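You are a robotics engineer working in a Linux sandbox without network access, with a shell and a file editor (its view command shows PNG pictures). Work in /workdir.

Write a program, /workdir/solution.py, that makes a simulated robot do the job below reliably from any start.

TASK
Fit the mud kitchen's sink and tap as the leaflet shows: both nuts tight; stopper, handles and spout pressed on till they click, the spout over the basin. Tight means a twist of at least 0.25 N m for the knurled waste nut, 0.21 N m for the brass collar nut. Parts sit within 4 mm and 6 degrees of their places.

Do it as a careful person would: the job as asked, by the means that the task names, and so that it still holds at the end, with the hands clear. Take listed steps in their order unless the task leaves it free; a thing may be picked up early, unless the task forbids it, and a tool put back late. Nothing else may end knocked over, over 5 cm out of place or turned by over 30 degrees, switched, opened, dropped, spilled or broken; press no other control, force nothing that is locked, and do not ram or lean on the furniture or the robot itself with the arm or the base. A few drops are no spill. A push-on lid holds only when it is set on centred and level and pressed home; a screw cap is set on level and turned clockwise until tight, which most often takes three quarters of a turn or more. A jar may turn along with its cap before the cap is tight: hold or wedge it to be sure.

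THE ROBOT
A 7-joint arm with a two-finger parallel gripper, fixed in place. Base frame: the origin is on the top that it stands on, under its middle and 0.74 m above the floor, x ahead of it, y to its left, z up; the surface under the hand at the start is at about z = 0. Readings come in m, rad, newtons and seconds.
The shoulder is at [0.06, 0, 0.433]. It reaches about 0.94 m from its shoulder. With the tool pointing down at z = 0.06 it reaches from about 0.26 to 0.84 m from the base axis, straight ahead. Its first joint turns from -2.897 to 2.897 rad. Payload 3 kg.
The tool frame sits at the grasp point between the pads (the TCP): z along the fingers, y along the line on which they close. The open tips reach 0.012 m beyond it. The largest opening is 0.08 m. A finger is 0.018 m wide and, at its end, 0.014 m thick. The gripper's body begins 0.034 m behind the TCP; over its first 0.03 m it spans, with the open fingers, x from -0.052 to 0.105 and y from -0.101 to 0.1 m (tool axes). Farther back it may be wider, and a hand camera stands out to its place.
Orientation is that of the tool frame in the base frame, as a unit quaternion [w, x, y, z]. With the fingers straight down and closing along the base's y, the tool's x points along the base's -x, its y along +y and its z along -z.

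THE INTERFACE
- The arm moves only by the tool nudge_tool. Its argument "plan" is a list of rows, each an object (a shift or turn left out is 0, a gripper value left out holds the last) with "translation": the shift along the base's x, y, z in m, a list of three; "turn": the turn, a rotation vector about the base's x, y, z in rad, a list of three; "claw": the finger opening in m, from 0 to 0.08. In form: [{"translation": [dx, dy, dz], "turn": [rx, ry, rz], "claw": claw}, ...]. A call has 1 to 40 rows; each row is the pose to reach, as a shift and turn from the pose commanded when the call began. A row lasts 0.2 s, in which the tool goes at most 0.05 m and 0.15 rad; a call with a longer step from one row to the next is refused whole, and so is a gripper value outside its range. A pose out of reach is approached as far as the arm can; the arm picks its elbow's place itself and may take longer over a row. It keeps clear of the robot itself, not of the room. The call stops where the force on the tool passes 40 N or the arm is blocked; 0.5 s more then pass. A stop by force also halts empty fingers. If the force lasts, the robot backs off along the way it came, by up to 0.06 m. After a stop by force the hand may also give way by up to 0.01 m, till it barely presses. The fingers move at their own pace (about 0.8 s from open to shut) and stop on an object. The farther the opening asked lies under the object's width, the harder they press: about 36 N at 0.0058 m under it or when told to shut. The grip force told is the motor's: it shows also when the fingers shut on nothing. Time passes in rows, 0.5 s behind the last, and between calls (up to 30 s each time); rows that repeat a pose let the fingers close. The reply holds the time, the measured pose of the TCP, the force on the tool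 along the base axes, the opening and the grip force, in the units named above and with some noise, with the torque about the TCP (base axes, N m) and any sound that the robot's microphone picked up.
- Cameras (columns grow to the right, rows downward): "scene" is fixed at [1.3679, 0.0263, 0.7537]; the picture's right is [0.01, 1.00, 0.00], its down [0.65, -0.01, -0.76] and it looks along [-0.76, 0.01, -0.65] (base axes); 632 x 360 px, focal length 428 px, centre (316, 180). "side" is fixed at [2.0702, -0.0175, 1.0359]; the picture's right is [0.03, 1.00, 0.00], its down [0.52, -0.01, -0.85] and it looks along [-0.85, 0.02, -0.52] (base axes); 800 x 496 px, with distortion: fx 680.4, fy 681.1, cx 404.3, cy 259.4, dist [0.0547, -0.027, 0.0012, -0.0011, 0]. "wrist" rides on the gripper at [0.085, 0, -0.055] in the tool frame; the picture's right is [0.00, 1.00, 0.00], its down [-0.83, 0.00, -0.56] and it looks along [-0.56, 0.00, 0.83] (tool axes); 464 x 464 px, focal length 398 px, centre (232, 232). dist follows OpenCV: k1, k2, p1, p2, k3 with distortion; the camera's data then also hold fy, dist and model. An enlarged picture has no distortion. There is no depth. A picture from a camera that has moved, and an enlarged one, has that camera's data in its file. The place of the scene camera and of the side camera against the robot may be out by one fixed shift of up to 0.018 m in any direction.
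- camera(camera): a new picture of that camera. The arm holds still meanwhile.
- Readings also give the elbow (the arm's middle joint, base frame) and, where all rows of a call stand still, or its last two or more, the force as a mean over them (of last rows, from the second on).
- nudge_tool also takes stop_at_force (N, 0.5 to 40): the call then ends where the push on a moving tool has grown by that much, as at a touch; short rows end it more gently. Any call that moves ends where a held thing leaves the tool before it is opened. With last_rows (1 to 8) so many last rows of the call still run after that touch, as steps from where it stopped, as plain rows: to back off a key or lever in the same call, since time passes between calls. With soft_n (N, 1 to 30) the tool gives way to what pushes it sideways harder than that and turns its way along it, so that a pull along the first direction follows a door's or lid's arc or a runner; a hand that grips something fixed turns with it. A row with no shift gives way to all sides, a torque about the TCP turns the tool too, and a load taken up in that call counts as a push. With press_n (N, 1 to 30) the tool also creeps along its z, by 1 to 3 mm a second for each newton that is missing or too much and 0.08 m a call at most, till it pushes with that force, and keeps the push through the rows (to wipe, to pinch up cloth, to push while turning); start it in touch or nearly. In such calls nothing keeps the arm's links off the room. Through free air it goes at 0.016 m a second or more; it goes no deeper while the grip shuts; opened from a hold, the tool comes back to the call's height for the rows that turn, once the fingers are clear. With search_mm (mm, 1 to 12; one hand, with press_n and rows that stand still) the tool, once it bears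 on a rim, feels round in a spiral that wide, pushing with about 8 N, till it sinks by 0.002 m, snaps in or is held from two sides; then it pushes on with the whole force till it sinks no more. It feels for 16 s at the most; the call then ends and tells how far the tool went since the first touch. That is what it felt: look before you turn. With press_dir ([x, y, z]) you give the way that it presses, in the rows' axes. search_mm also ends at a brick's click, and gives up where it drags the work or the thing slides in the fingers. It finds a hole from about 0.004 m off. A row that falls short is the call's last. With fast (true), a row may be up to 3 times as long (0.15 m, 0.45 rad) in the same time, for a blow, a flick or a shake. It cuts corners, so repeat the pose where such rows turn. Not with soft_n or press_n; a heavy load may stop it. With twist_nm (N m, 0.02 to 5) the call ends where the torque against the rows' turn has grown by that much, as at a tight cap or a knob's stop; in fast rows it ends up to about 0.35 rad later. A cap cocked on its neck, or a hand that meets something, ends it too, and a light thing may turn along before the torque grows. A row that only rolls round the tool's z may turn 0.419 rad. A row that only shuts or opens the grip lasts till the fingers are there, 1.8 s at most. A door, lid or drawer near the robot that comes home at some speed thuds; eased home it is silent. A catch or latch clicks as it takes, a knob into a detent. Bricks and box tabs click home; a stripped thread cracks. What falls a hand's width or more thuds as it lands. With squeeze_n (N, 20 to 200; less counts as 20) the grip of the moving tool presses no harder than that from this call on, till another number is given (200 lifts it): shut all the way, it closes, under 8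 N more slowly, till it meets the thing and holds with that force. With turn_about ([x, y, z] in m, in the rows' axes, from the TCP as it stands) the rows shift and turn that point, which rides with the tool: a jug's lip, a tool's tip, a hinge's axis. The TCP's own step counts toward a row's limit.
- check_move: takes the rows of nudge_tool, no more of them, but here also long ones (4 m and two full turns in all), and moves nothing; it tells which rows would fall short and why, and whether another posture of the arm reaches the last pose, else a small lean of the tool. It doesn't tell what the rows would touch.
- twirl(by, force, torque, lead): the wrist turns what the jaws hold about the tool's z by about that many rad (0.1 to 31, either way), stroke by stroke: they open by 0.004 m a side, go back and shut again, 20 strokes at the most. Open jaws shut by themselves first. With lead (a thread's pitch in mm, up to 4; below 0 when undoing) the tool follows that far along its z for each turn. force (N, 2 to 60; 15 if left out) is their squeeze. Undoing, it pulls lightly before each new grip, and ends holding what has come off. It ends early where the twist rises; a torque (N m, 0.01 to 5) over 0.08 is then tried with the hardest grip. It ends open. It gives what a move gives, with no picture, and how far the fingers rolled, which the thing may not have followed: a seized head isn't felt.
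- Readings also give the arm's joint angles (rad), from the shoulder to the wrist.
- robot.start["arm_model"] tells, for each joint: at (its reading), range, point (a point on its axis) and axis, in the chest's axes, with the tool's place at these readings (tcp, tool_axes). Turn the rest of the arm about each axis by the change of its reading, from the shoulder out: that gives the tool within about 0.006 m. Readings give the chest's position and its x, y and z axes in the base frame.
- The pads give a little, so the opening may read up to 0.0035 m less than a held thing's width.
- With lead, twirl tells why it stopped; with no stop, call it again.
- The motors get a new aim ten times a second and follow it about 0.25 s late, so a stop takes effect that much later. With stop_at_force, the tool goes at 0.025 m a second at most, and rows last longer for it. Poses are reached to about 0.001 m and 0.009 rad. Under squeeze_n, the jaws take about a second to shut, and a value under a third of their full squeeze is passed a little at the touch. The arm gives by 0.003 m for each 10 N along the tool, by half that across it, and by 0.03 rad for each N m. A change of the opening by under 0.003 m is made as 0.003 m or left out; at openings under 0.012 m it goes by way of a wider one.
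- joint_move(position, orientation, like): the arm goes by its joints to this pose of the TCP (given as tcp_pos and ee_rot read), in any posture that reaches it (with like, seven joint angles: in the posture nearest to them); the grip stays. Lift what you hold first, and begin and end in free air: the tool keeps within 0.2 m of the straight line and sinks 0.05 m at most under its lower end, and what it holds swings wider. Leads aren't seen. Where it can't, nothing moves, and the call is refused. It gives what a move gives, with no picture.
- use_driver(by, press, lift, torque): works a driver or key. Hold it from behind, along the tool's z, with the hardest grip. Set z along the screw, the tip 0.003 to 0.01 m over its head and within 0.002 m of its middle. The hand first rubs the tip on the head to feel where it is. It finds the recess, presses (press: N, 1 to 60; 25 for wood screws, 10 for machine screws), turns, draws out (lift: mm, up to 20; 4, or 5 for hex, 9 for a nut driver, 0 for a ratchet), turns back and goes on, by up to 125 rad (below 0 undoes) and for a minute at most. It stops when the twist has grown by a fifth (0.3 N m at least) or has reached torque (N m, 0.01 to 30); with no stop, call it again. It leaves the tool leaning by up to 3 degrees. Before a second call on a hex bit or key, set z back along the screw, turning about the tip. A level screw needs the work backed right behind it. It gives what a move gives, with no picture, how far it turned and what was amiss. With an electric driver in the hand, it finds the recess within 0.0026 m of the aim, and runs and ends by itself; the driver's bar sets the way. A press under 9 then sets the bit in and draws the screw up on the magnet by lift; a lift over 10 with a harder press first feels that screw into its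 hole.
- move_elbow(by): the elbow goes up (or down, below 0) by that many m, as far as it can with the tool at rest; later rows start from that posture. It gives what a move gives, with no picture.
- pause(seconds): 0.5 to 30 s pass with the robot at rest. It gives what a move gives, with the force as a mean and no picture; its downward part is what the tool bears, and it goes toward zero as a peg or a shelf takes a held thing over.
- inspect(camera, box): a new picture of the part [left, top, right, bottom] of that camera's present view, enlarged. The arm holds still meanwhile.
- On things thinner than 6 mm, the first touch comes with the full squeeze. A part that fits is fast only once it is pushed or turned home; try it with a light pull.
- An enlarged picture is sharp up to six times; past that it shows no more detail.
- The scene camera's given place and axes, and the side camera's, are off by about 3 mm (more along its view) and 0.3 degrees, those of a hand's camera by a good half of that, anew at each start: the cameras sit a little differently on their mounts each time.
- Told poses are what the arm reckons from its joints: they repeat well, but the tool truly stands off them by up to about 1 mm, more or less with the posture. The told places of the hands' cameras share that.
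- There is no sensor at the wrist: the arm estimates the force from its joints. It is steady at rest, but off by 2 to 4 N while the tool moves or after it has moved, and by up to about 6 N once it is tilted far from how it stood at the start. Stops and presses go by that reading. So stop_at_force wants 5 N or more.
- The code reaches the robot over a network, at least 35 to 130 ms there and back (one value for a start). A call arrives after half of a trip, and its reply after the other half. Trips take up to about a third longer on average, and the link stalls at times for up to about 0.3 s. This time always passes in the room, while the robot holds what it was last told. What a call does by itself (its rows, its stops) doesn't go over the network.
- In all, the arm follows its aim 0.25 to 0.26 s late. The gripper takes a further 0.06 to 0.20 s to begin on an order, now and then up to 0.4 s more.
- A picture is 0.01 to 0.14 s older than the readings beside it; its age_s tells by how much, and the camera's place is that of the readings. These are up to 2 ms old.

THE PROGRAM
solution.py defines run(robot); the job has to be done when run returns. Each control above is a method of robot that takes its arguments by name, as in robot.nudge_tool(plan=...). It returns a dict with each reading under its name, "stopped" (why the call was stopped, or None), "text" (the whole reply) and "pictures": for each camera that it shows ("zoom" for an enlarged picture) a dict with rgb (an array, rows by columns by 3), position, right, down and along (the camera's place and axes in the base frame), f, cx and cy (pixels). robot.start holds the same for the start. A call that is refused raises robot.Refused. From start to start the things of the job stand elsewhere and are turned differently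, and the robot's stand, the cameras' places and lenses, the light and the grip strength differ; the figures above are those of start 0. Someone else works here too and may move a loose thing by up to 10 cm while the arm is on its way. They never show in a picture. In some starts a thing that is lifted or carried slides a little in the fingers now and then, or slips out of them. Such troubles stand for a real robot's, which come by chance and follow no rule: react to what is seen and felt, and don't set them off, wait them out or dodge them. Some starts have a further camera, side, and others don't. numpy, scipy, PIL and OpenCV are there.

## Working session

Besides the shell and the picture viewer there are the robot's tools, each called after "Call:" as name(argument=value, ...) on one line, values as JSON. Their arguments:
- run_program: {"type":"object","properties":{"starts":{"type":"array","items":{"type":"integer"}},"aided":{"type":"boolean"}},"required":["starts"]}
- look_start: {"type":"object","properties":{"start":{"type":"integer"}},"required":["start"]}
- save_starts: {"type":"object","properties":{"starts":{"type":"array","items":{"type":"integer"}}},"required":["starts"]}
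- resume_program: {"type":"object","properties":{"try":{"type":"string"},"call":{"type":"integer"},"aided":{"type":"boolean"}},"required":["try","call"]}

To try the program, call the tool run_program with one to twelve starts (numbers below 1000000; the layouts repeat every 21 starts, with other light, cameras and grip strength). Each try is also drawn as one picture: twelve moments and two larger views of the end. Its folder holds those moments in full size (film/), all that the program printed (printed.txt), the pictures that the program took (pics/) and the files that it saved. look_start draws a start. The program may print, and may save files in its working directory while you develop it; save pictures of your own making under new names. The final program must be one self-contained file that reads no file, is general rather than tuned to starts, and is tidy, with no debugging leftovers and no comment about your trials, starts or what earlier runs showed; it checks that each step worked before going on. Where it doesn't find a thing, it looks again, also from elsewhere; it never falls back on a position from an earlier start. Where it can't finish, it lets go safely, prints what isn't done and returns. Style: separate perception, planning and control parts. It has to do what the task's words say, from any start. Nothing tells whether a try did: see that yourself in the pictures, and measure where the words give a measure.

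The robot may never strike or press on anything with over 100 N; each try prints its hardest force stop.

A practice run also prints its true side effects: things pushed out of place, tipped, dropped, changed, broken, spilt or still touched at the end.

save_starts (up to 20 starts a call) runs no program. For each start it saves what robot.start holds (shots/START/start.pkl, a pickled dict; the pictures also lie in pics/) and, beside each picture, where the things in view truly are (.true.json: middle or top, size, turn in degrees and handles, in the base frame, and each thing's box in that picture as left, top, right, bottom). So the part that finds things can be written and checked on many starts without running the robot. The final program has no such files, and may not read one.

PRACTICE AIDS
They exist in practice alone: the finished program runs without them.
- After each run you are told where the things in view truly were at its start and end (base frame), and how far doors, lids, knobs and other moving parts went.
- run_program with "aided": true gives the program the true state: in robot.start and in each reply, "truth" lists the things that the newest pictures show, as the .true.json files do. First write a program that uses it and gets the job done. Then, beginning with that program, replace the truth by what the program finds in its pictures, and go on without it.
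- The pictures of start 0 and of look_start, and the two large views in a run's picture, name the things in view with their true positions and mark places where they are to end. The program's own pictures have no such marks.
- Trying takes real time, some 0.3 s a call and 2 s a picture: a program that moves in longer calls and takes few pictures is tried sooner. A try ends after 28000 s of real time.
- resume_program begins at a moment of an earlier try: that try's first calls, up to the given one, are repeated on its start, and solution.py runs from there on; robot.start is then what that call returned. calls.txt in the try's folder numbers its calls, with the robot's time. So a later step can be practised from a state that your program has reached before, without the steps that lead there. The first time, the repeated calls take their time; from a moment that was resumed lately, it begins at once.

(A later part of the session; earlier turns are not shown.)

```bash
cd /workdir; cat src/d_finders.py
```

```text
def find_worktop(view):
    """The worktop's pose from its red and blue dots, or None."""
    def dots(colour):
        _, _, stats, middles = cv2.connectedComponentsWithStats((view.colour(colour) > 0.4).astype(np.uint8))
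        points = view.on_level(middles + 0.5, DECK * MM)
        radii = np.sqrt(stats[:, cv2.CC_STAT_AREA] / np.pi) * view.pixel_size(points)
        return points[np.abs(radii / MM - DOT_RADIUS) < 3.5]

    results = []
    for red, blue in itertools.product(dots("red"), dots("blue")):
        if abs(apart(red, blue) / MM - (DOTS["blue"] - DOTS["red"])) < 10:
            yaw = np.arctan2(red[0] - blue[0], blue[1] - red[1])
            frame = level((red + blue) / 2, yaw) @ pose((-STEM_LINE * MM, 0, -DECK * MM))
            results.append(fit(WORKTOP, frame, [view], (0.006, 0.006, 0, 0, 0, 0.03)))
    frame, support = max(results, key=lambda result: result[1], default=(None, 0))
    return frame if support > 0.4 else None


def calibrate(views, worktop, mount):
    """The worktop's pose and the camera's true mount, from views of the worktop all round."""
    leeway = np.array([0.01, 0.01, 0, 0.002, 0.002, 0.03] + [0.004] * 3 + [0.006] * 3)

    def corrected(values):
        return np.array([worktop, mount]) @ poses((values * leeway).reshape(2, 6))

    def misses(values):
        frame, camera = corrected(values)
        return np.concatenate([((o.view.project(carry(frame, o.points), o.view.tool @ camera) - targets)
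                                * normals).sum(1) * weights for o, (targets, normals, weights) in found] + [values])

    values = np.zeros(12)
    for reach in (10, 6, 4, 3, 2, 2):
        frame, camera = corrected(values)
        for view in views:
            view.camera = view.tool @ camera
        found = [(o, o.match(frame, reach)) for o in outlines_of(WORKTOP, frame, views)]
        values = least_squares(misses, values, loss="cauchy", f_scale=reach / 4).x
    return corrected(values)


def find_leaflet(views, worktop):
    """The leaflet stands behind the worktop; it is told by the table's colour round its face."""
    def face(across, up):
        return np.array([(LEAFLET_TOP[0] * u, y, LEAFLET_TOP[1] * u) for y in across for u in up]) * MM

    width, height = np.linspace(-195, 195, 9), np.linspace(0.05, 0.95, 6)
    inner = np.vstack([face(width, (0.05, 0.5, 0.95)), face((-195, 195), height)])
    outer = np.vstack([face(width, (0,)) + 0.015 * EX, face((-225, 225), height)])
    frames = np.array([worktop @ level((x, y, 0), yaw) for x in np.arange(-0.42, -0.15, 0.01)
                       for y in np.arange(-0.22, 0.221, 0.01) for yaw in np.arange(-0.6, 0.61, 0.05)])
    merit = 0
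    for view in views:
        table = view.colour("table") - 0.5
        table[view.covered(finger_solids(view.opening), view.tool) | view.covered(WORKTOP.solids, worktop)] = 0
        table = cv2.copyMakeBorder(table[1:-1, 1:-1], 1, 1, 1, 1, cv2.BORDER_CONSTANT, value=0)
        merit += (view.sample(table, view.project(carry(frames, outer))).mean(1)
                  - view.sample(table, view.project(carry(frames, inner))).mean(1))
    screens = WORKTOP.solids_at(worktop)
    return fit(LEAFLET, frames[np.argmax(merit)], views, (0.012, 0.015, 0, 0, 0, 0.05), screens=screens)


CELL = 2 * MM


def stencils(shape):
    """For each way that the shape may be turned: its area seen from above, and a band round it."""
    skin = shape.skin(CELL)
    reach = apart(skin, 0).max()
    middle = int(reach / CELL) + 8
    for yaw in np.arange(0, min(shape.period, np.pi) or 1e-3, 0.008 / reach):
        area = np.zeros((2 * middle + 1,) * 2, np.float32)
        area[tuple(np.round(carry(level((0, 0, 0), yaw), skin)[:, :2] / CELL).astype(int).T + middle)] = 1
        area = cv2.morphologyEx(area, cv2.MORPH_CLOSE, np.ones((2, 2)), anchor=(0, 0))
        band = cv2.dilate(area, np.ones((11, 11))) - cv2.dilate(area, np.ones((3, 3)))
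        yield yaw, area / area.sum(), band / band.sum()


def colour_matches(shape, view, height, possible, count=3):
    """The best places (match, pose) for the shape, standing at that height, going by its colour."""
    middle = view.on_level(view.centre, height + shape.top)
    steps = np.arange(-0.8, 0.8, CELL / norm(middle - place(view.camera))) * norm(middle - place(view.camera))
    cells = middle + steps[:, None, None] * EX + steps[None, :, None] * EY
    pixels = view.project(cells)
    shown = view.holds(pixels) & (view.sample(view.finger_mask(), pixels) < 0.5)
    colour = view.sample(view.colour(shape.colour), pixels) * shown
    doubt = np.where(shown, colour, 0.5).astype(np.float32)
    yaws, matches = [], []
    for yaw, area, band in stencils(shape):
        yaws.append(yaw)
        matches.append(cv2.filter2D(colour, -1, area) * (1 - cv2.filter2D(doubt, -1, band)) ** 2)
    best, which = np.max(matches, 0) * possible(cells - shape.top * UP), np.argmax(matches, 0)
    results = []
    for _ in range(count):
        cell = np.unravel_index(best.argmax(), best.shape)
        results.append((best[cell], level(cells[cell] - shape.top * UP, yaws[which[cell]])))
        best[apart(cells, cells[cell]) < 0.03] = 0
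    return results


def find_part(shape, views, height, screens, possible):
    """The likeliest pose for an upright part, and its merit from 0 to 1."""
    matches = [(match, frame, view) for view in views
               for match, frame in colour_matches(shape, view, height, possible) if match > 0.15]
    turn = 0.012 / apart(shape.skin(), 0).max() if shape.period else 0
    best = None, 0.0
    for match, frame, view in sorted(matches, key=lambda entry: -entry[0])[:5]:
        for yaw in (0, np.pi) if shape.period > np.pi else (0,):
            found, support = fit(shape, frame @ level((0, 0, 0), yaw), [view], (0.005, 0.005, 0, 0, 0, turn),
                                 screens=screens)
            if (merit := support * np.sqrt(match)) > best[1]:
                best = found, merit
    return best


NEUTRAL = 0.35            # the colour match that speaks neither for a pose nor against it


def patches(view, colour):
    """For each patch of the colour map: its middle pixel, its mask, its width and the side of its area."""
    mask = cv2.morphologyEx((colour > 0.4).astype(np.uint8), cv2.MORPH_OPEN, np.ones((3, 3)))
    mask = cv2.morphologyEx(mask, cv2.MORPH_CLOSE, np.ones((7, 7)))
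    count, labels, stats, middles = cv2.connectedComponentsWithStats(mask)
    for label in range(1, count):
        pixel = view.pixel_size(view.on_level(middles[label], 0.04))
        yield middles[label], labels == label, norm(stats[label, 2:4]) * pixel, np.sqrt(stats[label, 4]) * pixel


def find_lying(shape, target, views, colours, screens, guesses):
    """The pose of a part that lies near the target in whatever way, and its merit from 0 to 1.

    Chrome shows its colour only where it faces the sky. So the upward faces are first brought
    onto as much of the colour as they can cover in all of the views. Then the edges are fitted,
    for the best of these poses and for the guesses."""
    skin, normals = shape.surface(240)
    middle = pose(shape.ball[0])
    levers = np.array([np.sqrt(np.mean(np.cross(skin - place(middle), axis) ** 2) * 3) for axis in np.eye(3)])
    spread = np.r_[1, 1, 1, 1 / levers * (1, 1, bool(shape.period))]

    def match(stack):
        """How much each point faces upwards, and how well it has the colour."""
        points = carry(stack, skin)
        return ramp(stack[..., 2, :3] @ normals.T, 0.3, 1), np.mean(
            [view.sample(colour, view.project(points)) for view, colour in zip(views, colours)], 0)

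    def cover(stack, _):
        upward, colour = match(stack)
        under_table = -(stack[:, 2, :3] @ skin.T).min(1) - stack[:, 2, 3] - MM
        return (upward * (colour - NEUTRAL)).mean(1) - 10 * under_table.clip(0)

    def alike(first, second):
        return distance_to(shape.solids, carry(inv(first) @ second, skin), 0.01).max() < 4 * MM

    tips = [(0, 0, 0), np.pi * EX] + [side * np.pi / 2 * axis for side in (-1, 1) for axis in (EX, EY)]
    turns = [level((0, 0, 0), yaw) @ pose(turn=tip) for tip in tips for yaw in np.arange(0, 2 * np.pi, 0.7)]
    turns += list(poses(np.c_[np.zeros((40, 3)), Rotation.random(40, 0).as_rotvec()]))
    frames = pose(target) @ np.array(turns) @ inv(middle)
    frames = climb(cover, frames, middle, spread * (1, 1, 1, 0, 0, 0), (0.02, 0.01, 0.005), 20)
    frames = climb(cover, frames, middle, spread, np.geomspace(0.007, 0.0007, 12), 20)
    best = None, 0.0
    for frame in [*guesses, *distinct(frames, alike, 14)]:
        frame, support = fit(shape, frame, views, 0.002 * spread, frame @ middle, screens)
        upward, colour = match(frame[None])
        sunk = -distance_to(screens, carry(frame, skin), 0).min()
        merit = support * ramp(np.average(colour, weights=upward), 0.1, 0.7) ** 0.5 * ramp(sunk, 0.012, 0.002)
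        if merit > best[1]:
            best = frame, merit
    return best


def colour_share(shape, frame, view, screens=()):
    """How well the part has its colour if it stands at that pose: its top, or the whole of it."""
    skin = shape.skin(4 * MM)
    skin = skin[view.sees(carry(frame, skin), shape.solids_at(frame) + list(screens))]
    if not len(skin):
        return 0.0
    match = view.sample(view.colour(shape.colour), view.project(carry(frame, skin))[None])[0]
    on_top = np.abs(skin[:, 2] - shape.top) < 2.5 * MM
    return max(match.mean(), match[on_top].mean() if on_top.sum() >= 3 else 0.0)


def without_depth_error(shape, frame, first_grip, view):
    """A held part's pose, moved along the line of sight to about plumb under where it was gripped.

    One picture tells the distance badly, and a part that slides in the fingers goes downwards."""
    ahead = unit(np.cross(view.tool[:3, 1], UP))
    sight = unit(spot(frame, *shape.ball[0]) - place(view.camera))
    slide = (place(frame @ first_grip) - place(view.tool)) @ ahead
    return shifted(frame, -sight * slide * (sight @ ahead) / ((sight @ ahead) ** 2 + 0.25 ** 2))


class Scene:
    """What has been seen: the worktop, the leaflet, the wooden rests and the parts."""

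    def __init__(self):
        self.worktop = None
        self.parts = {}
        self.others = {"unexplored": [box((-2000, 2000), (-2000, 2000), (0, 280))]}
        self.last_seen = {}       # where the parts that are missing were last
        self.bare_spots = []      # places on the table that parts were handed out on

    def solids(self, without=None):
        parts = [SHAPES[name].solids_at(frame) for name, frame in self.parts.items() if name != without]
        return sum([*self.others.values(), *parts], [TABLE])

    def screens(self, without=None):
        return [solid for key, solids in self.others.items() if key != "unexplored" for solid in solids] + [
            solid for name, frame in self.parts.items() if name != without for solid in SHAPES[name].solids_at(frame)]

    def set_worktop(self, frame):
        self.worktop, self.others["worktop"] = frame, WORKTOP.solids_at(frame)

    def seat(self, name, height=None):
        x, y, z = PARTS[name].seat
        return self.worktop @ level(np.array([x, y, z if height is None else height]) * MM, PARTS[name].turn)

    def offset(self, name):
        """How far the part is from its seat: sideways, upwards and by its angle."""
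        frame, period = inv(self.seat(name)) @ self.parts[name], SHAPES[name].period
        turn = abs(wrap(yaw_of(frame), period)) if period else 0
        return apart(place(frame), 0), frame[2, 3], max(tilt_of(frame), turn)

    def is_set_on(self, name):
        if name not in self.parts:
            return False
        aside, above, angle = self.offset(name)
        low = above < (PARTS[name].set_on - PARTS[name].seat[2] + 3) * MM
        return low and (aside < 0.02 if name == "basin" else aside < 4 * MM and angle < 0.15)

    def is_home(self, name):
        """The seal may still sit up its tube; the nut takes it down."""
        aside, above, angle = self.offset(name)
        return self.is_set_on(name) and aside < 4 * MM and (name == "seal" or above < 3 * MM and angle < 0.07)

    def lose(self, name):
        if name in self.parts:
            self.last_seen[name] = spot(self.parts.pop(name), *SHAPES[name].ball[0])

    def in_bounds(self, points):
        x, y, _ = np.moveaxis(carry(inv(self.worktop), points), -1, 0)
        return (np.abs(x + 0.13) < 0.33) & (np.abs(y) < 0.65)

    def on_table(self, points):
        free = distance_to(self.others["worktop"] + self.others.get("leaflet", []), points * (1, 1, 0), 0.01) > 0.008
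        return free & (apart(points, place(self.worktop)) > 0.12) & self.in_bounds(points)

    def put(self, name, frame):
        """Notes where a part is, and with it the wooden rest that it may be on."""
        self.parts[name] = frame
        if tilt_of(frame) < 0.1 and abs(frame[2, 3] - REST_HEIGHT.get(name, -1)) < 3 * MM:
            if name == "seal":
                self.others["seal rest"] = [solid.at(level(place(frame) * (1, 1, 0))) for solid in SEAL_REST]
            if name == "spout":
                board = level(place(frame), yaw_of(frame)) @ pose(-place(SPOUT_ON_BOARD))
                self.others["board"] = [solid.at(board) for solid in BOARD]

    def find_standing(self, name, views, possible):
        """The likeliest pose for a part that stands as it was handed out, and its merit."""
        screens = self.others["worktop"] + self.others.get("leaflet", [])
        if name != "spout":
            return find_part(SHAPES[name], views, REST_HEIGHT.get(name, 0), screens, possible)
        board, merit = find_part(BOARD_WITH_SPOUT, views, 0, screens, possible)
        return None if board is None else board @ SPOUT_ON_BOARD, merit

    def find_handed_out(self, name, views):
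        """Looks all over the views for a part that stands as it was handed out."""
        frame, merit = self.find_standing(name, views, self.on_table)
        note("search", name, merit, frame)
        if merit < (0.45 if name == "spout" else 0.55):
            return False
        self.put(name, frame)
        if name not in REST_HEIGHT:
            self.bare_spots.append(place(frame))
        return True

    def stray_colour(self, name, view):
        """Where the view shows the part's colour, other than on the things that are known."""
        hidden = view.covered(self.others["leaflet"] + ROBOT_STAND, pose()) | (view.finger_mask() > 0)
        hidden |= ~view.table_mask() & ~view.covered(self.others["worktop"], pose())
        things = [[solid] for solid in self.others["worktop"]]
        things += [self.others[key] for key in ("board", "seal rest") if key in self.others]
        things += [SHAPES[other].solids_at(frame) for other, frame in self.parts.items() if other != name]
        colour = np.where(hidden, np.float32(NEUTRAL), view.colour(SHAPES[name].colour) * view.foreign(things))
        for _, mask, width, _ in patches(view, colour):
            if width > 6 * SHAPES[name].ball[1]:
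                colour[mask] = NEUTRAL
        return colour

    def leads(self, name, view):
        """The places where the view may show a missing part, the likeliest first."""
        leads, radius = [], SHAPES[name].ball[1]
        for pixel, _, width, side in patches(view, self.stray_colour(name, view)):
            if width > 0.7 * radius and side > 0.25 * radius:
                ray = np.linspace(place(view.camera), view.on_level(pixel, 0), 200)
                point = ray[np.argmax(distance_to(self.solids(name), ray, 0.02) < 0.01)]
                if self.in_bounds(point):
                    away = apart(point, self.last_seen.get(name, point))
                    leads.append((abs(np.log(width / (2.4 * radius))) + away / 0.3, point))
        return [point for _, point in sorted(leads, key=lambda lead: lead[0])]

    def find_stray(self, name, target, views):
        """Looks for a part in views from round the target. It may have fallen over or onto something."""
        shape = SHAPES[name]
        colours = [self.stray_colour(name, view) for view in views]
        standing, _ = self.find_standing(name, views, lambda points: apart(points, target) < 2 * shape.ball[1])
        guesses = [] if standing is None else [standing]
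        frame, merit = find_lying(shape, target, views, colours, self.screens(name), guesses)
        note("stray", name, merit, frame, views)
        if merit < 0.5:
            return False
        frame = shape.squared(frame)
        if frame[2, 2] > np.cos(0.08) and abs(frame[2, 3]) < 2.5 * MM:
            frame = level(place(frame) * (1, 1, 0), yaw_of(frame))
        self.put(name, frame)
        return True

    def confirm(self, name, views, leeway, search=None, pivot=None, shape=None):
        """Looks for a part about where it was last known, and notes where it is."""
        shape, screens, frame = shape or SHAPES[name], self.screens(name), self.parts[name]
        pivot = level(place(frame), yaw_of(frame)) if pivot is None else pivot
        shows = np.r_[1, 1, 1, (np.abs(frame[:3, 2] @ pivot[:3, :3]) < 0.85) | bool(shape.period)]
        frame, support = fit(shape, frame, views, leeway * shows, pivot, screens, (search or leeway) * shows)
        colour = max(colour_share(shape, frame, view, screens) for view in views)
        note("confirm", name, support, colour, frame, self.parts[name], pivot, views)
        if support < 0.4 or colour < 0.3 * ramp(support, 0.75, 0.55):     # glare may hide the colour
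            return False
        self.parts[name] = frame
        return True

    def is_still_there(self, name, view, leeway):
        """A view in which something stands before the part says nothing against it."""
        hidden = not outlines_of(SHAPES[name], self.parts[name], [view], self.screens(name))
        return hidden or self.confirm(name, [view], leeway)
```

```bash
cd /workdir; cat src/e_planning.py
```

```text
# ======================================================================================
# Planning
# ======================================================================================

class Kinematics:
    """The arm's joints, for whole stacks of postures."""

    def __init__(self, start):
        model = start["arm_model"]
        chest = np.array(start["chest position"])
        self.zero, self.limits = np.array(model["at"]), np.array(model["range"])
        self.points, self.axes = np.array(model["point"]) + chest, unit(np.array(model["axis"]))
        self.tool = tool_pose(start)
        self.shoulder = self.points[0]

    def forward(self, joints):
        """The tool's poses, and each joint's axis and a point on it."""
        turn, shift = np.tile(np.eye(3), (len(joints), 1, 1)), np.zeros((len(joints), 3))
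        axes, points = [], []
        for axis, point, angle in zip(self.axes, self.points, (joints - self.zero).T):
            axes.append(turn @ axis)
            points.append(turn @ point + shift)
            turn = turn @ Rotation.from_rotvec(np.outer(angle, axis)).as_matrix()
            shift = points[-1] - turn @ point
        frames = np.tile(np.eye(4), (len(joints), 1, 1))
        frames[:, :3, :3], frames[:, :3, 3] = turn, shift
        return frames @ self.tool, np.stack(axes, 1), np.stack(points, 1)

    def azimuth(self, points):
        return np.arctan2(points[..., 1] - self.shoulder[1], points[..., 0] - self.shoulder[0])

    def correction(self, joints, tools, elbow_free):
        """The least change of the joints that takes them to the tool poses, and the poses' errors."""
        reached, axes, points = self.forward(joints)
        turn = Rotation.from_matrix(tools[:, :3, :3] @ np.swapaxes(reached[:, :3, :3], 1, 2)).as_rotvec()
        error = np.c_[place(tools) - place(reached), turn]
        slopes = np.concatenate([np.cross(axes, place(reached)[:, None] - points), axes], 2)
        slopes[:, 2] *= elbow_free
        step = slopes @ np.linalg.solve(np.swapaxes(slopes, 1, 2) @ slopes + 2e-4 * np.eye(6), error[..., None])
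        return step[..., 0] / np.maximum(1, np.abs(step).max(1) / 0.4), np.abs(error).max(1)

    def slack(self, joints):
        """How far each posture stays from the joints' ends."""
        slack = np.minimum(joints - self.limits[:, 0], self.limits[:, 1] - joints)
        return np.minimum(slack.min(1), joints[:, 3] - STRAIGHTEST_ELBOW)

    def solve(self, tools, seed=None):
        """Joints for each tool pose, and their slack (below 0: out of reach).

        They are the ones nearest to the seed, or else the ones with the elbow upright."""
        tools = np.asarray(tools)
        azimuth = self.azimuth(place(tools) - 0.21 * tools[:, :3, 2])
        middle = self.limits[6].mean() if seed is None else seed[6]
        roll = middle + wrap(azimuth - np.arctan2(-tools[:, 0, 1], tools[:, 1, 1]) - middle)
        joints = np.c_[azimuth, np.tile([0.4, 0, 2.0, 0, 0.8], (len(tools), 1)), roll]
        if seed is not None:
            joints[:] = seed
        for _ in range(30):
            step, error = self.correction(joints, tools, False)
            if error.max() < 1e-4:
                break
            joints += step
        joints[:, 6] = middle + wrap(joints[:, 6] - middle)
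        return joints, np.where(error < 5e-4, self.slack(joints), -1.0)

    def follow(self, postures):
        """The joints that the arm takes when it is only told where the tool is in these postures.

        It moves them as little as it can; so the elbow drifts, and a nearly straight wrist may flip over."""
        joints = [postures[0]]
        for tool in self.forward(postures[1:])[0]:
            joints.append(joints[-1] + self.correction(joints[-1][None], tool[None], True)[0][0])
        return np.array(joints)

    def link_balls(self, joints):
        """Middles of balls of LINK_RADIUS that cover the forearm and the wrist."""
        tools, axes, points = self.forward(joints)
        elbow, wrist, across = points[:, 3], points[:, 5], axes[:, 5]
        balls = [wrist + share * (elbow - wrist) + side * across
                 for share in (0, 0.15, 0.3, 0.45) for side in (-0.005, 0.07)]
        balls += [wrist + share * (elbow - wrist) for share in (0.6, 0.8, 1)]
        balls += [place(tools) - back * tools[:, :3, 2] for back in (0.17, 0.21, 0.24)]
        return np.stack(balls, 1)


def tool_pose(reading):
    w, x, y, z = reading["ee_rot"]
    return pose(reading["tcp_pos"], Rotation.from_quat([x, y, z, w]).as_rotvec())


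STRAIGHTEST_ELBOW = 0.54
LINK_RADIUS = 0.06
JOINT_SLACK = 0.06
FAR = 0.08                # clearances beyond this are not told apart
PATH_CLEARANCE = 0.02
HAND_SKIN = np.vstack([solid.skin(10 * MM) for solid in HAND])
NO_LOAD = np.zeros((0, 3))


def hand_skin(opening, load=NO_LOAD):
    return np.vstack([HAND_SKIN, load] + [solid.skin(5 * MM) for solid in finger_solids(opening)])


GRIP_GAP = -0.5 * MM
APPROACH = 0.06           # from this far back the hand looks at a part before it takes it
LIFT = 0.04
HOVER = 0.015             # from this far over its seat a part is lined up
BASIN_WALL = 0.245        # its slope
BASIN_SAG = 0.087
RAKE = 0.07               # how far a part is dragged out of a tight corner
FINGERTIP = 0.012
ROUGH_LEANS = (0, 0.3, 0.55, 0.7, 0.85)
LEANS = np.array([hand_down((0, 0, 0), 0, pitch, roll) for pitch in np.arange(-0.7, 1.01, 0.1)
                  for roll in (0, -0.25, 0.25, -0.7, 0.7)])


def grips(name):
    """The ways to hold a part from above: a cost and the tool's pose in the part's frame."""
    height = PARTS[name].grip * MM
    leans = (0, 0.2, -0.2, 0.4, -0.4, 0.6, -0.6, 0.8, -0.8)
    around = np.arange(0, 2 * np.pi, np.pi / 12)
    if name == "basin":
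        return [(4 * abs(lean), level((0, 0, 0), turn) @ hand_down((0.0766, 0, height), -side * np.pi / 2, lean,
                                                                   side * BASIN_WALL))
                for turn in around for side in (-1, 1) for lean in leans[:5]]
    if name == "spout":
        riser = [(3 * abs(lean), hand_down((0.002, 0, height), yaw, lean * np.cos(yaw)))
                 for yaw in (0, np.pi) for lean in leans if lean >= 0]
        return riser + [(1.5 + abs(lean) + abs(roll), hand_down((0.048, 0, 0.1075), yaw, lean, roll))
                        for yaw in (0, np.pi) for lean in leans[:7] for roll in leans]
    yaws = (0, np.pi) if name in PLATES else around[3::6] if "handle" in name else around
    shifts = {"gasket": (0, 0.05, -0.05, 0.06, -0.06, 0.07, -0.07), "bridge": (0, 0.03, -0.03)}.get(name, (0,))
    return top_grips(name, yaws, shifts, leans)


def tip_depth(lean):
    """How far the fingers' lowest edge is under the TCP when the hand leans."""
    return FINGERTIP * np.cos(lean) + 0.0095 * abs(np.sin(lean))


def top_grips(name, yaws, shifts, leans):
    height = PARTS[name].grip * MM
    highest = SHAPES[name].skin()[:, 2].max() + FINGERTIP - 3.5 * MM
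    rises = [0] + [rise for rise in (0.0035, 0.007) if height + rise <= highest]
    return [(3 * abs(lean) + 10 * abs(shift) + 300 * rise,
             hand_down((shift, 0, height + rise + tip_depth(lean) - FINGERTIP), yaw, lean))
            for yaw, shift, lean, rise in itertools.product(yaws, shifts, leans, rises)]


def skewed_grips(name):
    """A plate in a tight corner can be taken askew."""
    yaws = [yaw + skew for yaw in (0, np.pi) for skew in (-0.3, -0.15, 0.15, 0.3) if name in PLATES]
    return top_grips(name, yaws, np.arange(-0.06, 0.061, 0.01), (0, 0.1, -0.1, 0.2, -0.2, 0.4, -0.4, 0.6, -0.6))


def settled(name, grip):
    """The grip once the part has been lifted: the basin sags, and a plate turns square to the fingers."""
    if name == "basin":
        return grip @ pose(turn=(np.sign(place(grip) @ grip[:3, 1]) * BASIN_SAG, 0, 0))
    if name in PLATES and abs(grip[1, 1]) > 0.9:
        return moved(grip, pose(place(grip)), (0, 0, 0, 0, 0, np.arctan(grip[0, 1] / grip[1, 1])))
    return grip


def side_grips(name):
    """The ways to hold a part that has fallen over, from all round each line that it can be pinched on."""
    height = SHAPES[name].top
    plate = [pose((x, y, height / 2), turn) for x in (-0.029, 0.029)
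             for y, turn in ((0, (0, 0, 0)), (-0.009, np.pi / 2 * EX), (0.009, np.pi / 2 * EX))]
    cross = [level(z * UP, yaw) for z in (0.006, 0.02) for yaw in (np.pi / 4, -np.pi / 4)]
    pinches = {"basin": [], "gasket": plate, "bridge": plate, "red handle": cross, "blue handle": cross,
               "stopper": [pose(0.0095 * UP)],
               "spout": [level((x, 0, z), np.pi / 2) for x, z in ((0, 0.01), (0, 0.052), (0, 0.07), (0.085, 0.075))]
               + [pose((x, 0, 0.1075), np.pi / 2 * EX) for x in (0.04, 0.06)]}
    return [(50 * back + 30 * abs(pinch[0, 3]),
             pinch @ level((0, 0, 0), turn) @ pose(turn=lean * EY) @ pose(-back * UP))
            for pinch in pinches.get(name, [pose(height / 2 * UP)]) for turn in (0, np.pi)
            for lean in np.arange(0, 2 * np.pi, np.pi / 18) for back in (0.001, 0.005, 0.008)]


def rough_grips(name, frame):
    """Level grips on a small part from every side, however it lies. They only serve to move it."""
    middle, radius = carry(frame, SHAPES[name].ball[0][None])[0], SHAPES[name].ball[1]
    floor = carry(frame, SHAPES[name].skin(4 * MM))[:, 2].min()
    return [(10 + lean + 100 * (rise + back), inv(frame) @ hand_down(
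        middle - back * heading(yaw) + max(rise, floor + 1.3 * MM + tip_depth(lean) - middle[2]) * UP, yaw, lean))
        for yaw in np.arange(0, 2 * np.pi, np.pi / 12) for lean in ROUGH_LEANS
        for rise, back in ((0.003, 0), (0.009, 0), (0.003, 0.004), (0.003, 0.008)) if radius < 0.035]


def is_upright(name, grip):
    """Whether the tool stands on the part's axis and holds it well, as it must for turning or pressing it."""
    return (tilt_of(grip) < 0.05 and apart(place(grip), 0) < (5 if name == "spout" else 2.5) * MM
            and grip[2, 3] / MM < PARTS[name].grip + 3)


def unrest(name, frames):
    """The angle between the poses and the way that the part should be set down: the spout flat, the others upright."""
    up = frames[..., 2, 1 if name == "spout" else 2]
    return np.arccos(np.clip(np.abs(up) if name == "spout" or SHAPES[name].reversible else up, -1, 1))


def ways_to_set_down(name, grip):
    """For a part in that grip: the cost, and the tool's pose over the origin, for each lean of the hand.

    The part comes as near to the table as the hand lets it."""
    load = carry(inv(grip), SHAPES[name].skin())
    part_low = carry(LEANS, load)[..., 2].min(1)
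    hand_low = carry(LEANS, hand_skin(PARTS[name].opening * MM))[..., 2].min(1)
    fall = (part_low - hand_low + 2 * MM).clip(0)
    costs = unrest(name, LEANS @ inv(grip)) + 30 * fall + 0.1 * np.arccos(-LEANS[:, 2, 2]) ** 2
    tools = LEANS.copy()
    tools[:, :3, 3] = -carry(LEANS, load).mean(1) * (1, 1, 0) + np.outer(fall - part_low, UP)
    return costs, tools


def headroom(tool, solids):
    """How far the hand can go down before its body meets one of the solids."""
    depths = np.arange(0, FAR, 0.5 * MM)
    free = distance_to(solids, carry(tool, HAND_SKIN) - depths[:, None, None] * UP, MM).min(1) > 0
    return depths[np.argmin(np.r_[free[:-1], False])]


def hops(postures):
    """The indices that cut a route into short pieces, each of them straight in the joints."""
    bends = 1 + np.flatnonzero(np.abs(np.diff(postures, 2, axis=0)).max(1) > 1e-6)
    corners = [0, *bends, len(postures) - 1]
    return [round(index) for first, last in zip(corners, corners[1:])
            for index in np.linspace(first, last, 2 + (last - first) // 16)[1:]]


class Planner:
    def __init__(self, start):
        self.arm = Kinematics(start)
        self.shunned = []         # tool poses that the hand did not get to

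    def clearance(self, joints, skin, solids):
        """For each posture, the gap between the solids and the hand's skin or the arm."""
        hand = distance_to([*solids, *ROBOT_STAND], carry(self.arm.forward(joints)[0], skin), FAR).min(1)
        return np.minimum(hand, self.link_clearance(joints, solids))

    def link_clearance(self, joints, solids):
        return distance_to([*solids, TABLE], self.arm.link_balls(joints), FAR + LINK_RADIUS).min(1) - LINK_RADIUS

    def is_followed(self, postures, solids):
        """Whether the arm keeps near enough to the postures when it is led by the tool."""
        joints = self.arm.follow(postures)
        return (np.abs(joints - postures).max() < 0.9 and self.arm.slack(joints).min() > 0
                and self.link_clearance(joints, solids).min() > 0.01)

    def via(self, end, height):
        """Joints that hold the tool at the height, as nearly over its place at the end's joints as they can."""
        tool = self.arm.forward(end[None])[0][0]
        outward = heading(self.arm.azimuth(place(tool)))
        rise = max(0, height - tool[2, 3]) * UP
        shifts = np.arange(-0.24, 0.25, 0.02)
        tools = np.array([shifted(tool, rise + shift * outward) for shift in shifts])
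        margins = np.array([0.1, 0.1, 0.1, 0.15, 0.3, 0.15, 0.3])
        low, high = self.arm.limits[:, 0] + margins, self.arm.limits[:, 1] - margins
        low[3] = STRAIGHTEST_ELBOW + margins[3]
        joints = self.arm.solve(tools, end)[0].clip(low, high)
        missed = norm(place(self.arm.forward(joints)[0]) - place(tools), axis=1)
        return joints[np.argmin(np.abs(shifts) + 10 * missed)]

    def route(self, start, posture, goal, skin, solids):
        """Postures from start to goal, with their clearances, over the lowest way that is free."""
        last, slack = self.arm.solve([goal])
        if slack[0] < 0:
            raise Trouble("a place is out of reach")
        ends = np.vstack([self.arm.solve([start], posture)[0], last])
        gaps = self.clearance(ends, skin, solids)
        lowest = min(start[2, 3], goal[2, 3])
        best = None
        for height in [None] + list(np.arange(lowest + 0.03, 0.52, 0.035)):
            stations = ends if height is None else [ends[0], *(self.via(end, height) for end in ends), ends[1]]
            joints = np.vstack([np.linspace(a, b, 2 + int(np.abs(b - a).max() / 0.03))[:-1]
                                for a, b in zip(stations, stations[1:])] + [ends[1]])
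            points = place(self.arm.forward(joints)[0])
            gap = self.clearance(joints, skin, solids)
            needed = np.min([g - MM + 0.15 * norm(points - place(end), axis=1)
                             for g, end in zip(gaps, (start, goal))], axis=0).clip(max=PATH_CLEARANCE)
            spare = (gap - needed).min()
            if best is None or spare > best[0]:
                best = spare, joints, gap
            if spare >= 0:
                break
        spare, joints, gap = best
        if spare < 0 and gap.min() < min(5 * MM, gaps.min() - MM):
            raise Trouble("no way is free")
        return joints, gap

    def choose(self, options, skin, solids, gap, accept=lambda index: True):
        """The index of the best of the options (cost, tool poses) that is in reach, clear of
        the solids by the gap and accepted; None if there is none."""
        if not options:
            return None
        counts = np.cumsum([0] + [len(tools) for _, tools in options])
        joints, slack = self.arm.solve([tool for _, tools in options for tool in tools])
        slack = np.minimum.reduceat(slack, counts[:-1])
        twist = np.maximum.reduceat(np.abs(joints[:, 4]), counts[:-1])
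        costs = np.array([cost for cost, _ in options]) + 2 * ramp(slack, 0.3, 0) ** 2 + 1.5 * ramp(twist, 1.1, 1.7)
        best, lowest = None, np.inf
        for index in np.argsort(costs):
            if slack[index] >= JOINT_SLACK and costs[index] < lowest:
                least = self.clearance(joints[counts[index]:counts[index + 1]], skin, solids).min()
                cost = costs[index] + ramp(least, gap + 0.015, gap)
                if least >= gap and cost < lowest and accept(index):
                    best, lowest = index, cost
        return best

    def effort(self, start, tools):
        """A small cost for the way that the joints have to go."""
        joints = self.arm.solve([start, *tools])[0]
        return 0.1 * np.abs(joints[1:] - joints[0]).max(1)

    def nearest(self, start, tools, skin, solids):
        """Of like tool poses, the one that suits the arm best."""
        best = self.choose([(effort, [tool]) for effort, tool in zip(self.effort(start, tools), tools)], skin, solids, 0)
        if best is None:
            raise Trouble("a place is out of reach")
        return tools[best]

    def viewpoint(self, start, mount, target, distance, solids, screens, bearing=None, slant=0.0):
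        """A tool pose whose camera looks at the target from the distance: if it can, along the
        bearing and slanted that much from straight down."""
        tools, costs = [], []
        camera_tilt = tilt_of(mount)
        for yaw in np.arange(0, 2 * np.pi, np.pi / 8) + (bearing or 0.0):
            for lean in slant + np.array([0, -0.2, 0.2, -0.4, 0.4]):
                tool = hand_down((0, 0, 0), yaw, camera_tilt - lean)
                camera = tool @ mount
                tools.append(shifted(tool, target - distance * camera[:3, 2] - place(camera)))
                costs.append(3 * abs(lean - slant) + (0 if bearing is None else 1.5 * abs(wrap(yaw - bearing))))
        costs = costs + self.effort(start, tools)

        def in_sight(index):
            sight = np.linspace(target, place(tools[index] @ mount), 40)[10:]
            return distance_to(screens + ROBOT_STAND, sight, 0.01).min() >= 0.01

        best = self.choose([(c, [t]) for c, t in zip(costs, tools)], hand_skin(0.08), solids, PATH_CLEARANCE, in_sight)
        if best is None:
            raise Trouble("no viewpoint is in reach")
        return tools[best]

    def failures_at(self, tool):
        return sum(norm(place(tool) - place(other)) < 0.015 and norm(turn_between(tool, other)) < 0.3
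                   for other in self.shunned)

    def grip(self, start, scene, name, choices, accept):
        """The best of the grips (cost, tool pose in the part's frame) that takes the part where it lies
        and is accepted; None if there is none."""
        frame, opening = scene.parts[name], PARTS[name].opening * MM
        skin = hand_skin(opening)
        choices = [(cost, grip) for cost, grip in choices if carry(frame @ grip, skin)[:, 2].min() > GRIP_GAP]
        tools = [frame @ grip for _, grip in choices]
        options = [(cost + effort + 4 * self.failures_at(tool),
                    [tool, tool @ pose(-APPROACH * UP), shifted(tool, LIFT * UP)])
                   for (cost, _), effort, tool in zip(choices, self.effort(start, tools), tools)]
        solids = [solid for solid in scene.solids(name) if solid is not TABLE]
        best = self.choose(options, skin, solids, GRIP_GAP, lambda index: accept(tools[index], choices[index][1]))
        return None if best is None else choices[best][1]

    def grip_to_fix(self, start, scene, name):
        choices = [(cost, grip) for cost, grip in grips(name) if is_upright(name, grip)]
        return self.grip(start, scene, name, choices, lambda tool, grip: True)

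    def grip_to_set_on(self, start, scene, name):
        def reaches_seat(tool, grip):
            return self.seat(tool, scene, name, settled(name, grip)) is not None

        def turns_freely(tool, grip):
            skin = carry(shifted(tool, 5 * MM * UP) @ inv(settled(name, grip)), SHAPES[name].skin())
            return distance_to(scene.solids(name), skin, 0.01).min() > 3 * MM and reaches_seat(tool, grip)

        if scene.parts[name][2, 2] < np.cos(0.5):
            choices = self.fallen_grips(scene, name) if name in ("basin", "spout") else []
            return self.grip(start, scene, name, choices, reaches_seat)
        grip = self.grip(start, scene, name, grips(name), reaches_seat)
        return self.grip(start, scene, name, skewed_grips(name), turns_freely) if grip is None else grip

    def grip_to_set_down(self, start, scene, name):
        choices = [(cost + 5 * ways_to_set_down(name, grip)[0].min(), grip)
                   for cost, grip in self.fallen_grips(scene, name)]
        return self.grip(start, scene, name, choices,
                         lambda tool, grip: self.rest(tool, scene, name, grip) is not None)

    @staticmethod
    def fallen_grips(scene, name):
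        """The grips that come from above, close about level and keep the open hand off the part."""
        frame, skin = scene.parts[name], SHAPES[name].skin(4 * MM)
        hand = HAND + finger_solids(PARTS[name].opening * MM)
        choices = side_grips(name) + rough_grips(name, frame) or grips(name)
        return [(cost + 0.3 * tilt_of(frame @ grip) ** 2, grip) for cost, grip in choices
                if (frame @ grip)[2, 2] < -np.cos(1.1) and abs((frame @ grip)[2, 1]) < 0.6
                and distance_to(hand, carry(inv(grip), skin), 0.01).min() > 2 * MM]

    def rest(self, start, scene, name, grip):
        """The tool's pose that sets the held part down on a free spot of the table; None if there is none."""
        costs, tools = ways_to_set_down(name, grip)
        solids, radius = [solid for solid in scene.solids(name) if solid is not TABLE], SHAPES[name].ball[1]
        points = np.mean(list(itertools.combinations_with_replacement(scene.bare_spots, 2)), 1)
        rooms = distance_to(solids, points, 0.2)
        awkwardness = 2 * np.abs(apart(points, self.arm.shoulder) - 0.55) + 2 * ramp(rooms, radius + 0.06, radius)
        options = []
        for awkward, point in sorted(zip(awkwardness + (rooms < radius), points), key=lambda pair: pair[0])[:8]:
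            for index in np.argsort(costs)[[0, 1, 3, 7, 15, 31]]:
                for turn in np.arange(-np.pi, np.pi, np.pi / 4):
                    tool = level(point, self.arm.azimuth(point) + turn) @ tools[index]
                    options.append((5 * costs[index] + awkward + 0.3 * abs(np.sin(turn)),
                                    [tool, tool @ pose(-0.05 * UP), shifted(tool, LIFT * UP)]))
        skin = hand_skin(PARTS[name].opening * MM, carry(inv(grip), SHAPES[name].skin()))
        best = self.choose(options, skin, solids, 0.012)
        return None if best is None else options[best][1][0]

    def rake(self, start, scene, name):
        """Where the shut fingers bear on a part that cannot be gripped, and the shift by which they
        drag it into the open; None if there is no such way."""
        skin = carry(scene.parts[name], SHAPES[name].skin(3 * MM))
        aside = apart(skin, skin.mean(0))
        core = skin[aside < aside.min() + 6 * MM]
        top = np.r_[core.mean(0)[:2], core[:, 2].max()]
        floor = np.r_[top[:2], skin[:, 2].min() - 4 * MM]
        solids = [solid for solid in scene.solids(name) if solid is not TABLE]
        options = []
        for way in RAKE * heading(np.arange(0, 2 * np.pi, np.pi / 6)):
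            rooms = distance_to(solids, skin + 5 * MM * UP + np.linspace(0, way, 8)[:, None], FAR).min(1)
            borne = distance_to(scene.solids(name), floor + way, FAR) <= 0
            if rooms.min() > min(rooms[0], 0) - MM and borne and scene.in_bounds((top + way)[None])[0]:
                cost = 4 * ramp(rooms[-1], FAR, 0) + 8 * abs(apart(top + way, self.arm.shoulder) - 0.55)
                tools = [(lean, hand_down(top + tip_depth(lean) * UP, yaw, lean))
                         for yaw in np.arange(0, 2 * np.pi, np.pi / 8) for lean in ROUGH_LEANS]
                options += [(cost + lean, [tool, shifted(tool, way), shifted(tool, LIFT * UP)]) for lean, tool in tools]
        best = self.choose(options, hand_skin(0), solids, 2 * MM)
        return None if best is None else options[best][1][:2]

    def seat(self, start, scene, name, grip):
        """Of the part's like poses on its seat, the one that suits the arm best; None if none does."""
        turns = np.arange(0, 2 * np.pi - 0.01, SHAPES[name].period or np.pi / 8)
        cant = pose(turn=PARTS[name].cant * unit(np.cross(place(grip), UP)))
        seats = [scene.seat(name, PARTS[name].set_on) @ level((0, 0, 0), turn) @ cant for turn in turns]
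        return self.best_seat(start, scene, name, grip, seats, 0)

    def best_seat(self, start, scene, name, grip, seats, gap):
        part = PARTS[name]
        rise = (part.over - part.set_on) * MM + HOVER
        efforts = self.effort(start, [seat @ grip for seat in seats])
        options = [(effort, [shifted(seat @ grip, height * UP) for height in (0.004, rise)])
                   for effort, seat in zip(efforts, seats)]
        opening = part.width if name == "basin" else part.opening
        best = self.choose(options, hand_skin(opening * MM), scene.solids(name), gap)
        return None if best is None else seats[best]
```

```bash
cd /workdir; cat dev/ed.py dev/mk.sh dev/build.sh dev/ev.sh dev/t.sh; ls dev; ls; cat dev/r1.py
```

```text
def sub(f,a,b,n=1):
    s=open(f).read(); assert a in s,(f,a); open(f,'w').write(s.replace(a,b) if n==0 else s.replace(a,b,n))
def between(f,a,b,new):
    s=open(f).read(); i=s.index(a); j=s.index(b,i) if b else len(s); open(f,'w').write(s[:i]+new+s[j:])
A,B,C,D,E,G,H=['/workdir/src/'+x for x in ('a_geometry.py','b_world.py','c_perception.py','d_finders.py','e_planning.py','g_control.py','h_job.py')]
cd /workdir; sh dev/build.sh; cat dev/prog.py dev/harness.py dev/$1.py > solution.py; python -c "import ast;ast.parse(open('solution.py').read())"
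cd /workdir; cat src/[a-z]_*.py > dev/prog.py
cd /workdir; for d in runs/$1_start${2:-*}; do echo "---- $d"; awk '/=====/{p=$2$3} /^#|^EV|stray|set down|Error|press_dir|limit at|blocked/{print p": "$0}' $d/say.txt | sed 's/  */ /g; s/\[ /[/g; s/q3.*q5 [-0-9.]*//; s/; trying again//; s/; the commanded.*//; s/(the readings.*//; s/stop_at_force/saf/; s/the force on the tool passed its//; s/stopped in //g' | grep -v -e 'is fitted' -e '# dropped' -e 'not in the fingers' | cut -c1-150; done
cd /workdir; sed -n "/===== ${2:-gasket}/,/===== ${3:-zzz}/p" runs/$1/say.txt | sed 's/  */ /g; s/\[ /[/g; s/confirm //; s/array//g; s/stopped in row/STOP/; s/the force on the tool changed by as much as was asked; the commanded.*//; s/q3.*q5 [-0-9.]*//; s/(the readings are from after.*//; s/stop_at_force/saf/; s/nudge //' | cut -c1-140 | grep -v -e File -e '~~~'
W0.npy
W6.npy
build.sh
c6.npy
dbg.py
e1.py
e10.py
e2.py
e3.py
e4.py
e5.py
e6.py
e7.py
e8.py
e9.py
ed.py
ev.sh
gasket.pkl
harness.py
hold.pkl
kin1.py
last.sh
lib0.py
lib1.py
m1.py
m10.py
m11.py
m2.py
m3.py
m4.py
m5.py
m6.py
m7.py
m8.py
m9.py
mk.sh
mk6.sh
mont.py
mount0.npy
mount6.npy
n1.py
n10.py
n11.py
n2.py
n3.py
n4.py
n5.py
n6.py
n7.py
n8.py
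n9.py
notes.pkl
ov.py
p1.py
p2.py
p3.py
p4.py
p5.py
p6.py
p7.py
plan_all.py
prog.py
q1.py
q10.py
q11.py
q12.py
q13.py
q14.py
q15.py
q16.py
q17.py
q18.py
q19.py
q2.py
q20.py
q21.py
q22.py
q23.py
q24.py
q25.py
q26.py
q27.py
q28.py
q29.py
q3.py
q30.py
q31.py
q32.py
q33.py
q4.py
q5.py
q6.py
q7.py
q8.py
q9.py
r1.py
r2.py
rp.py
s.sh
say.txt
scenes.pkl
seal.pkl
stray_43_12.pkl
sum.sh
t.sh
util.py
vis0.py
dev
m_scene0.png
m_scene1.png
pics
runs
shots
solution.py
src
start0
tools_show.py
v.png
v0.png
_run=run
_inst=Fitter.install
def _install(s,name): say('=====',name); _inst(s,name)
Fitter.install=_install
def body(tap): _run(tap)
def run(robot): devrun(robot,body)
```

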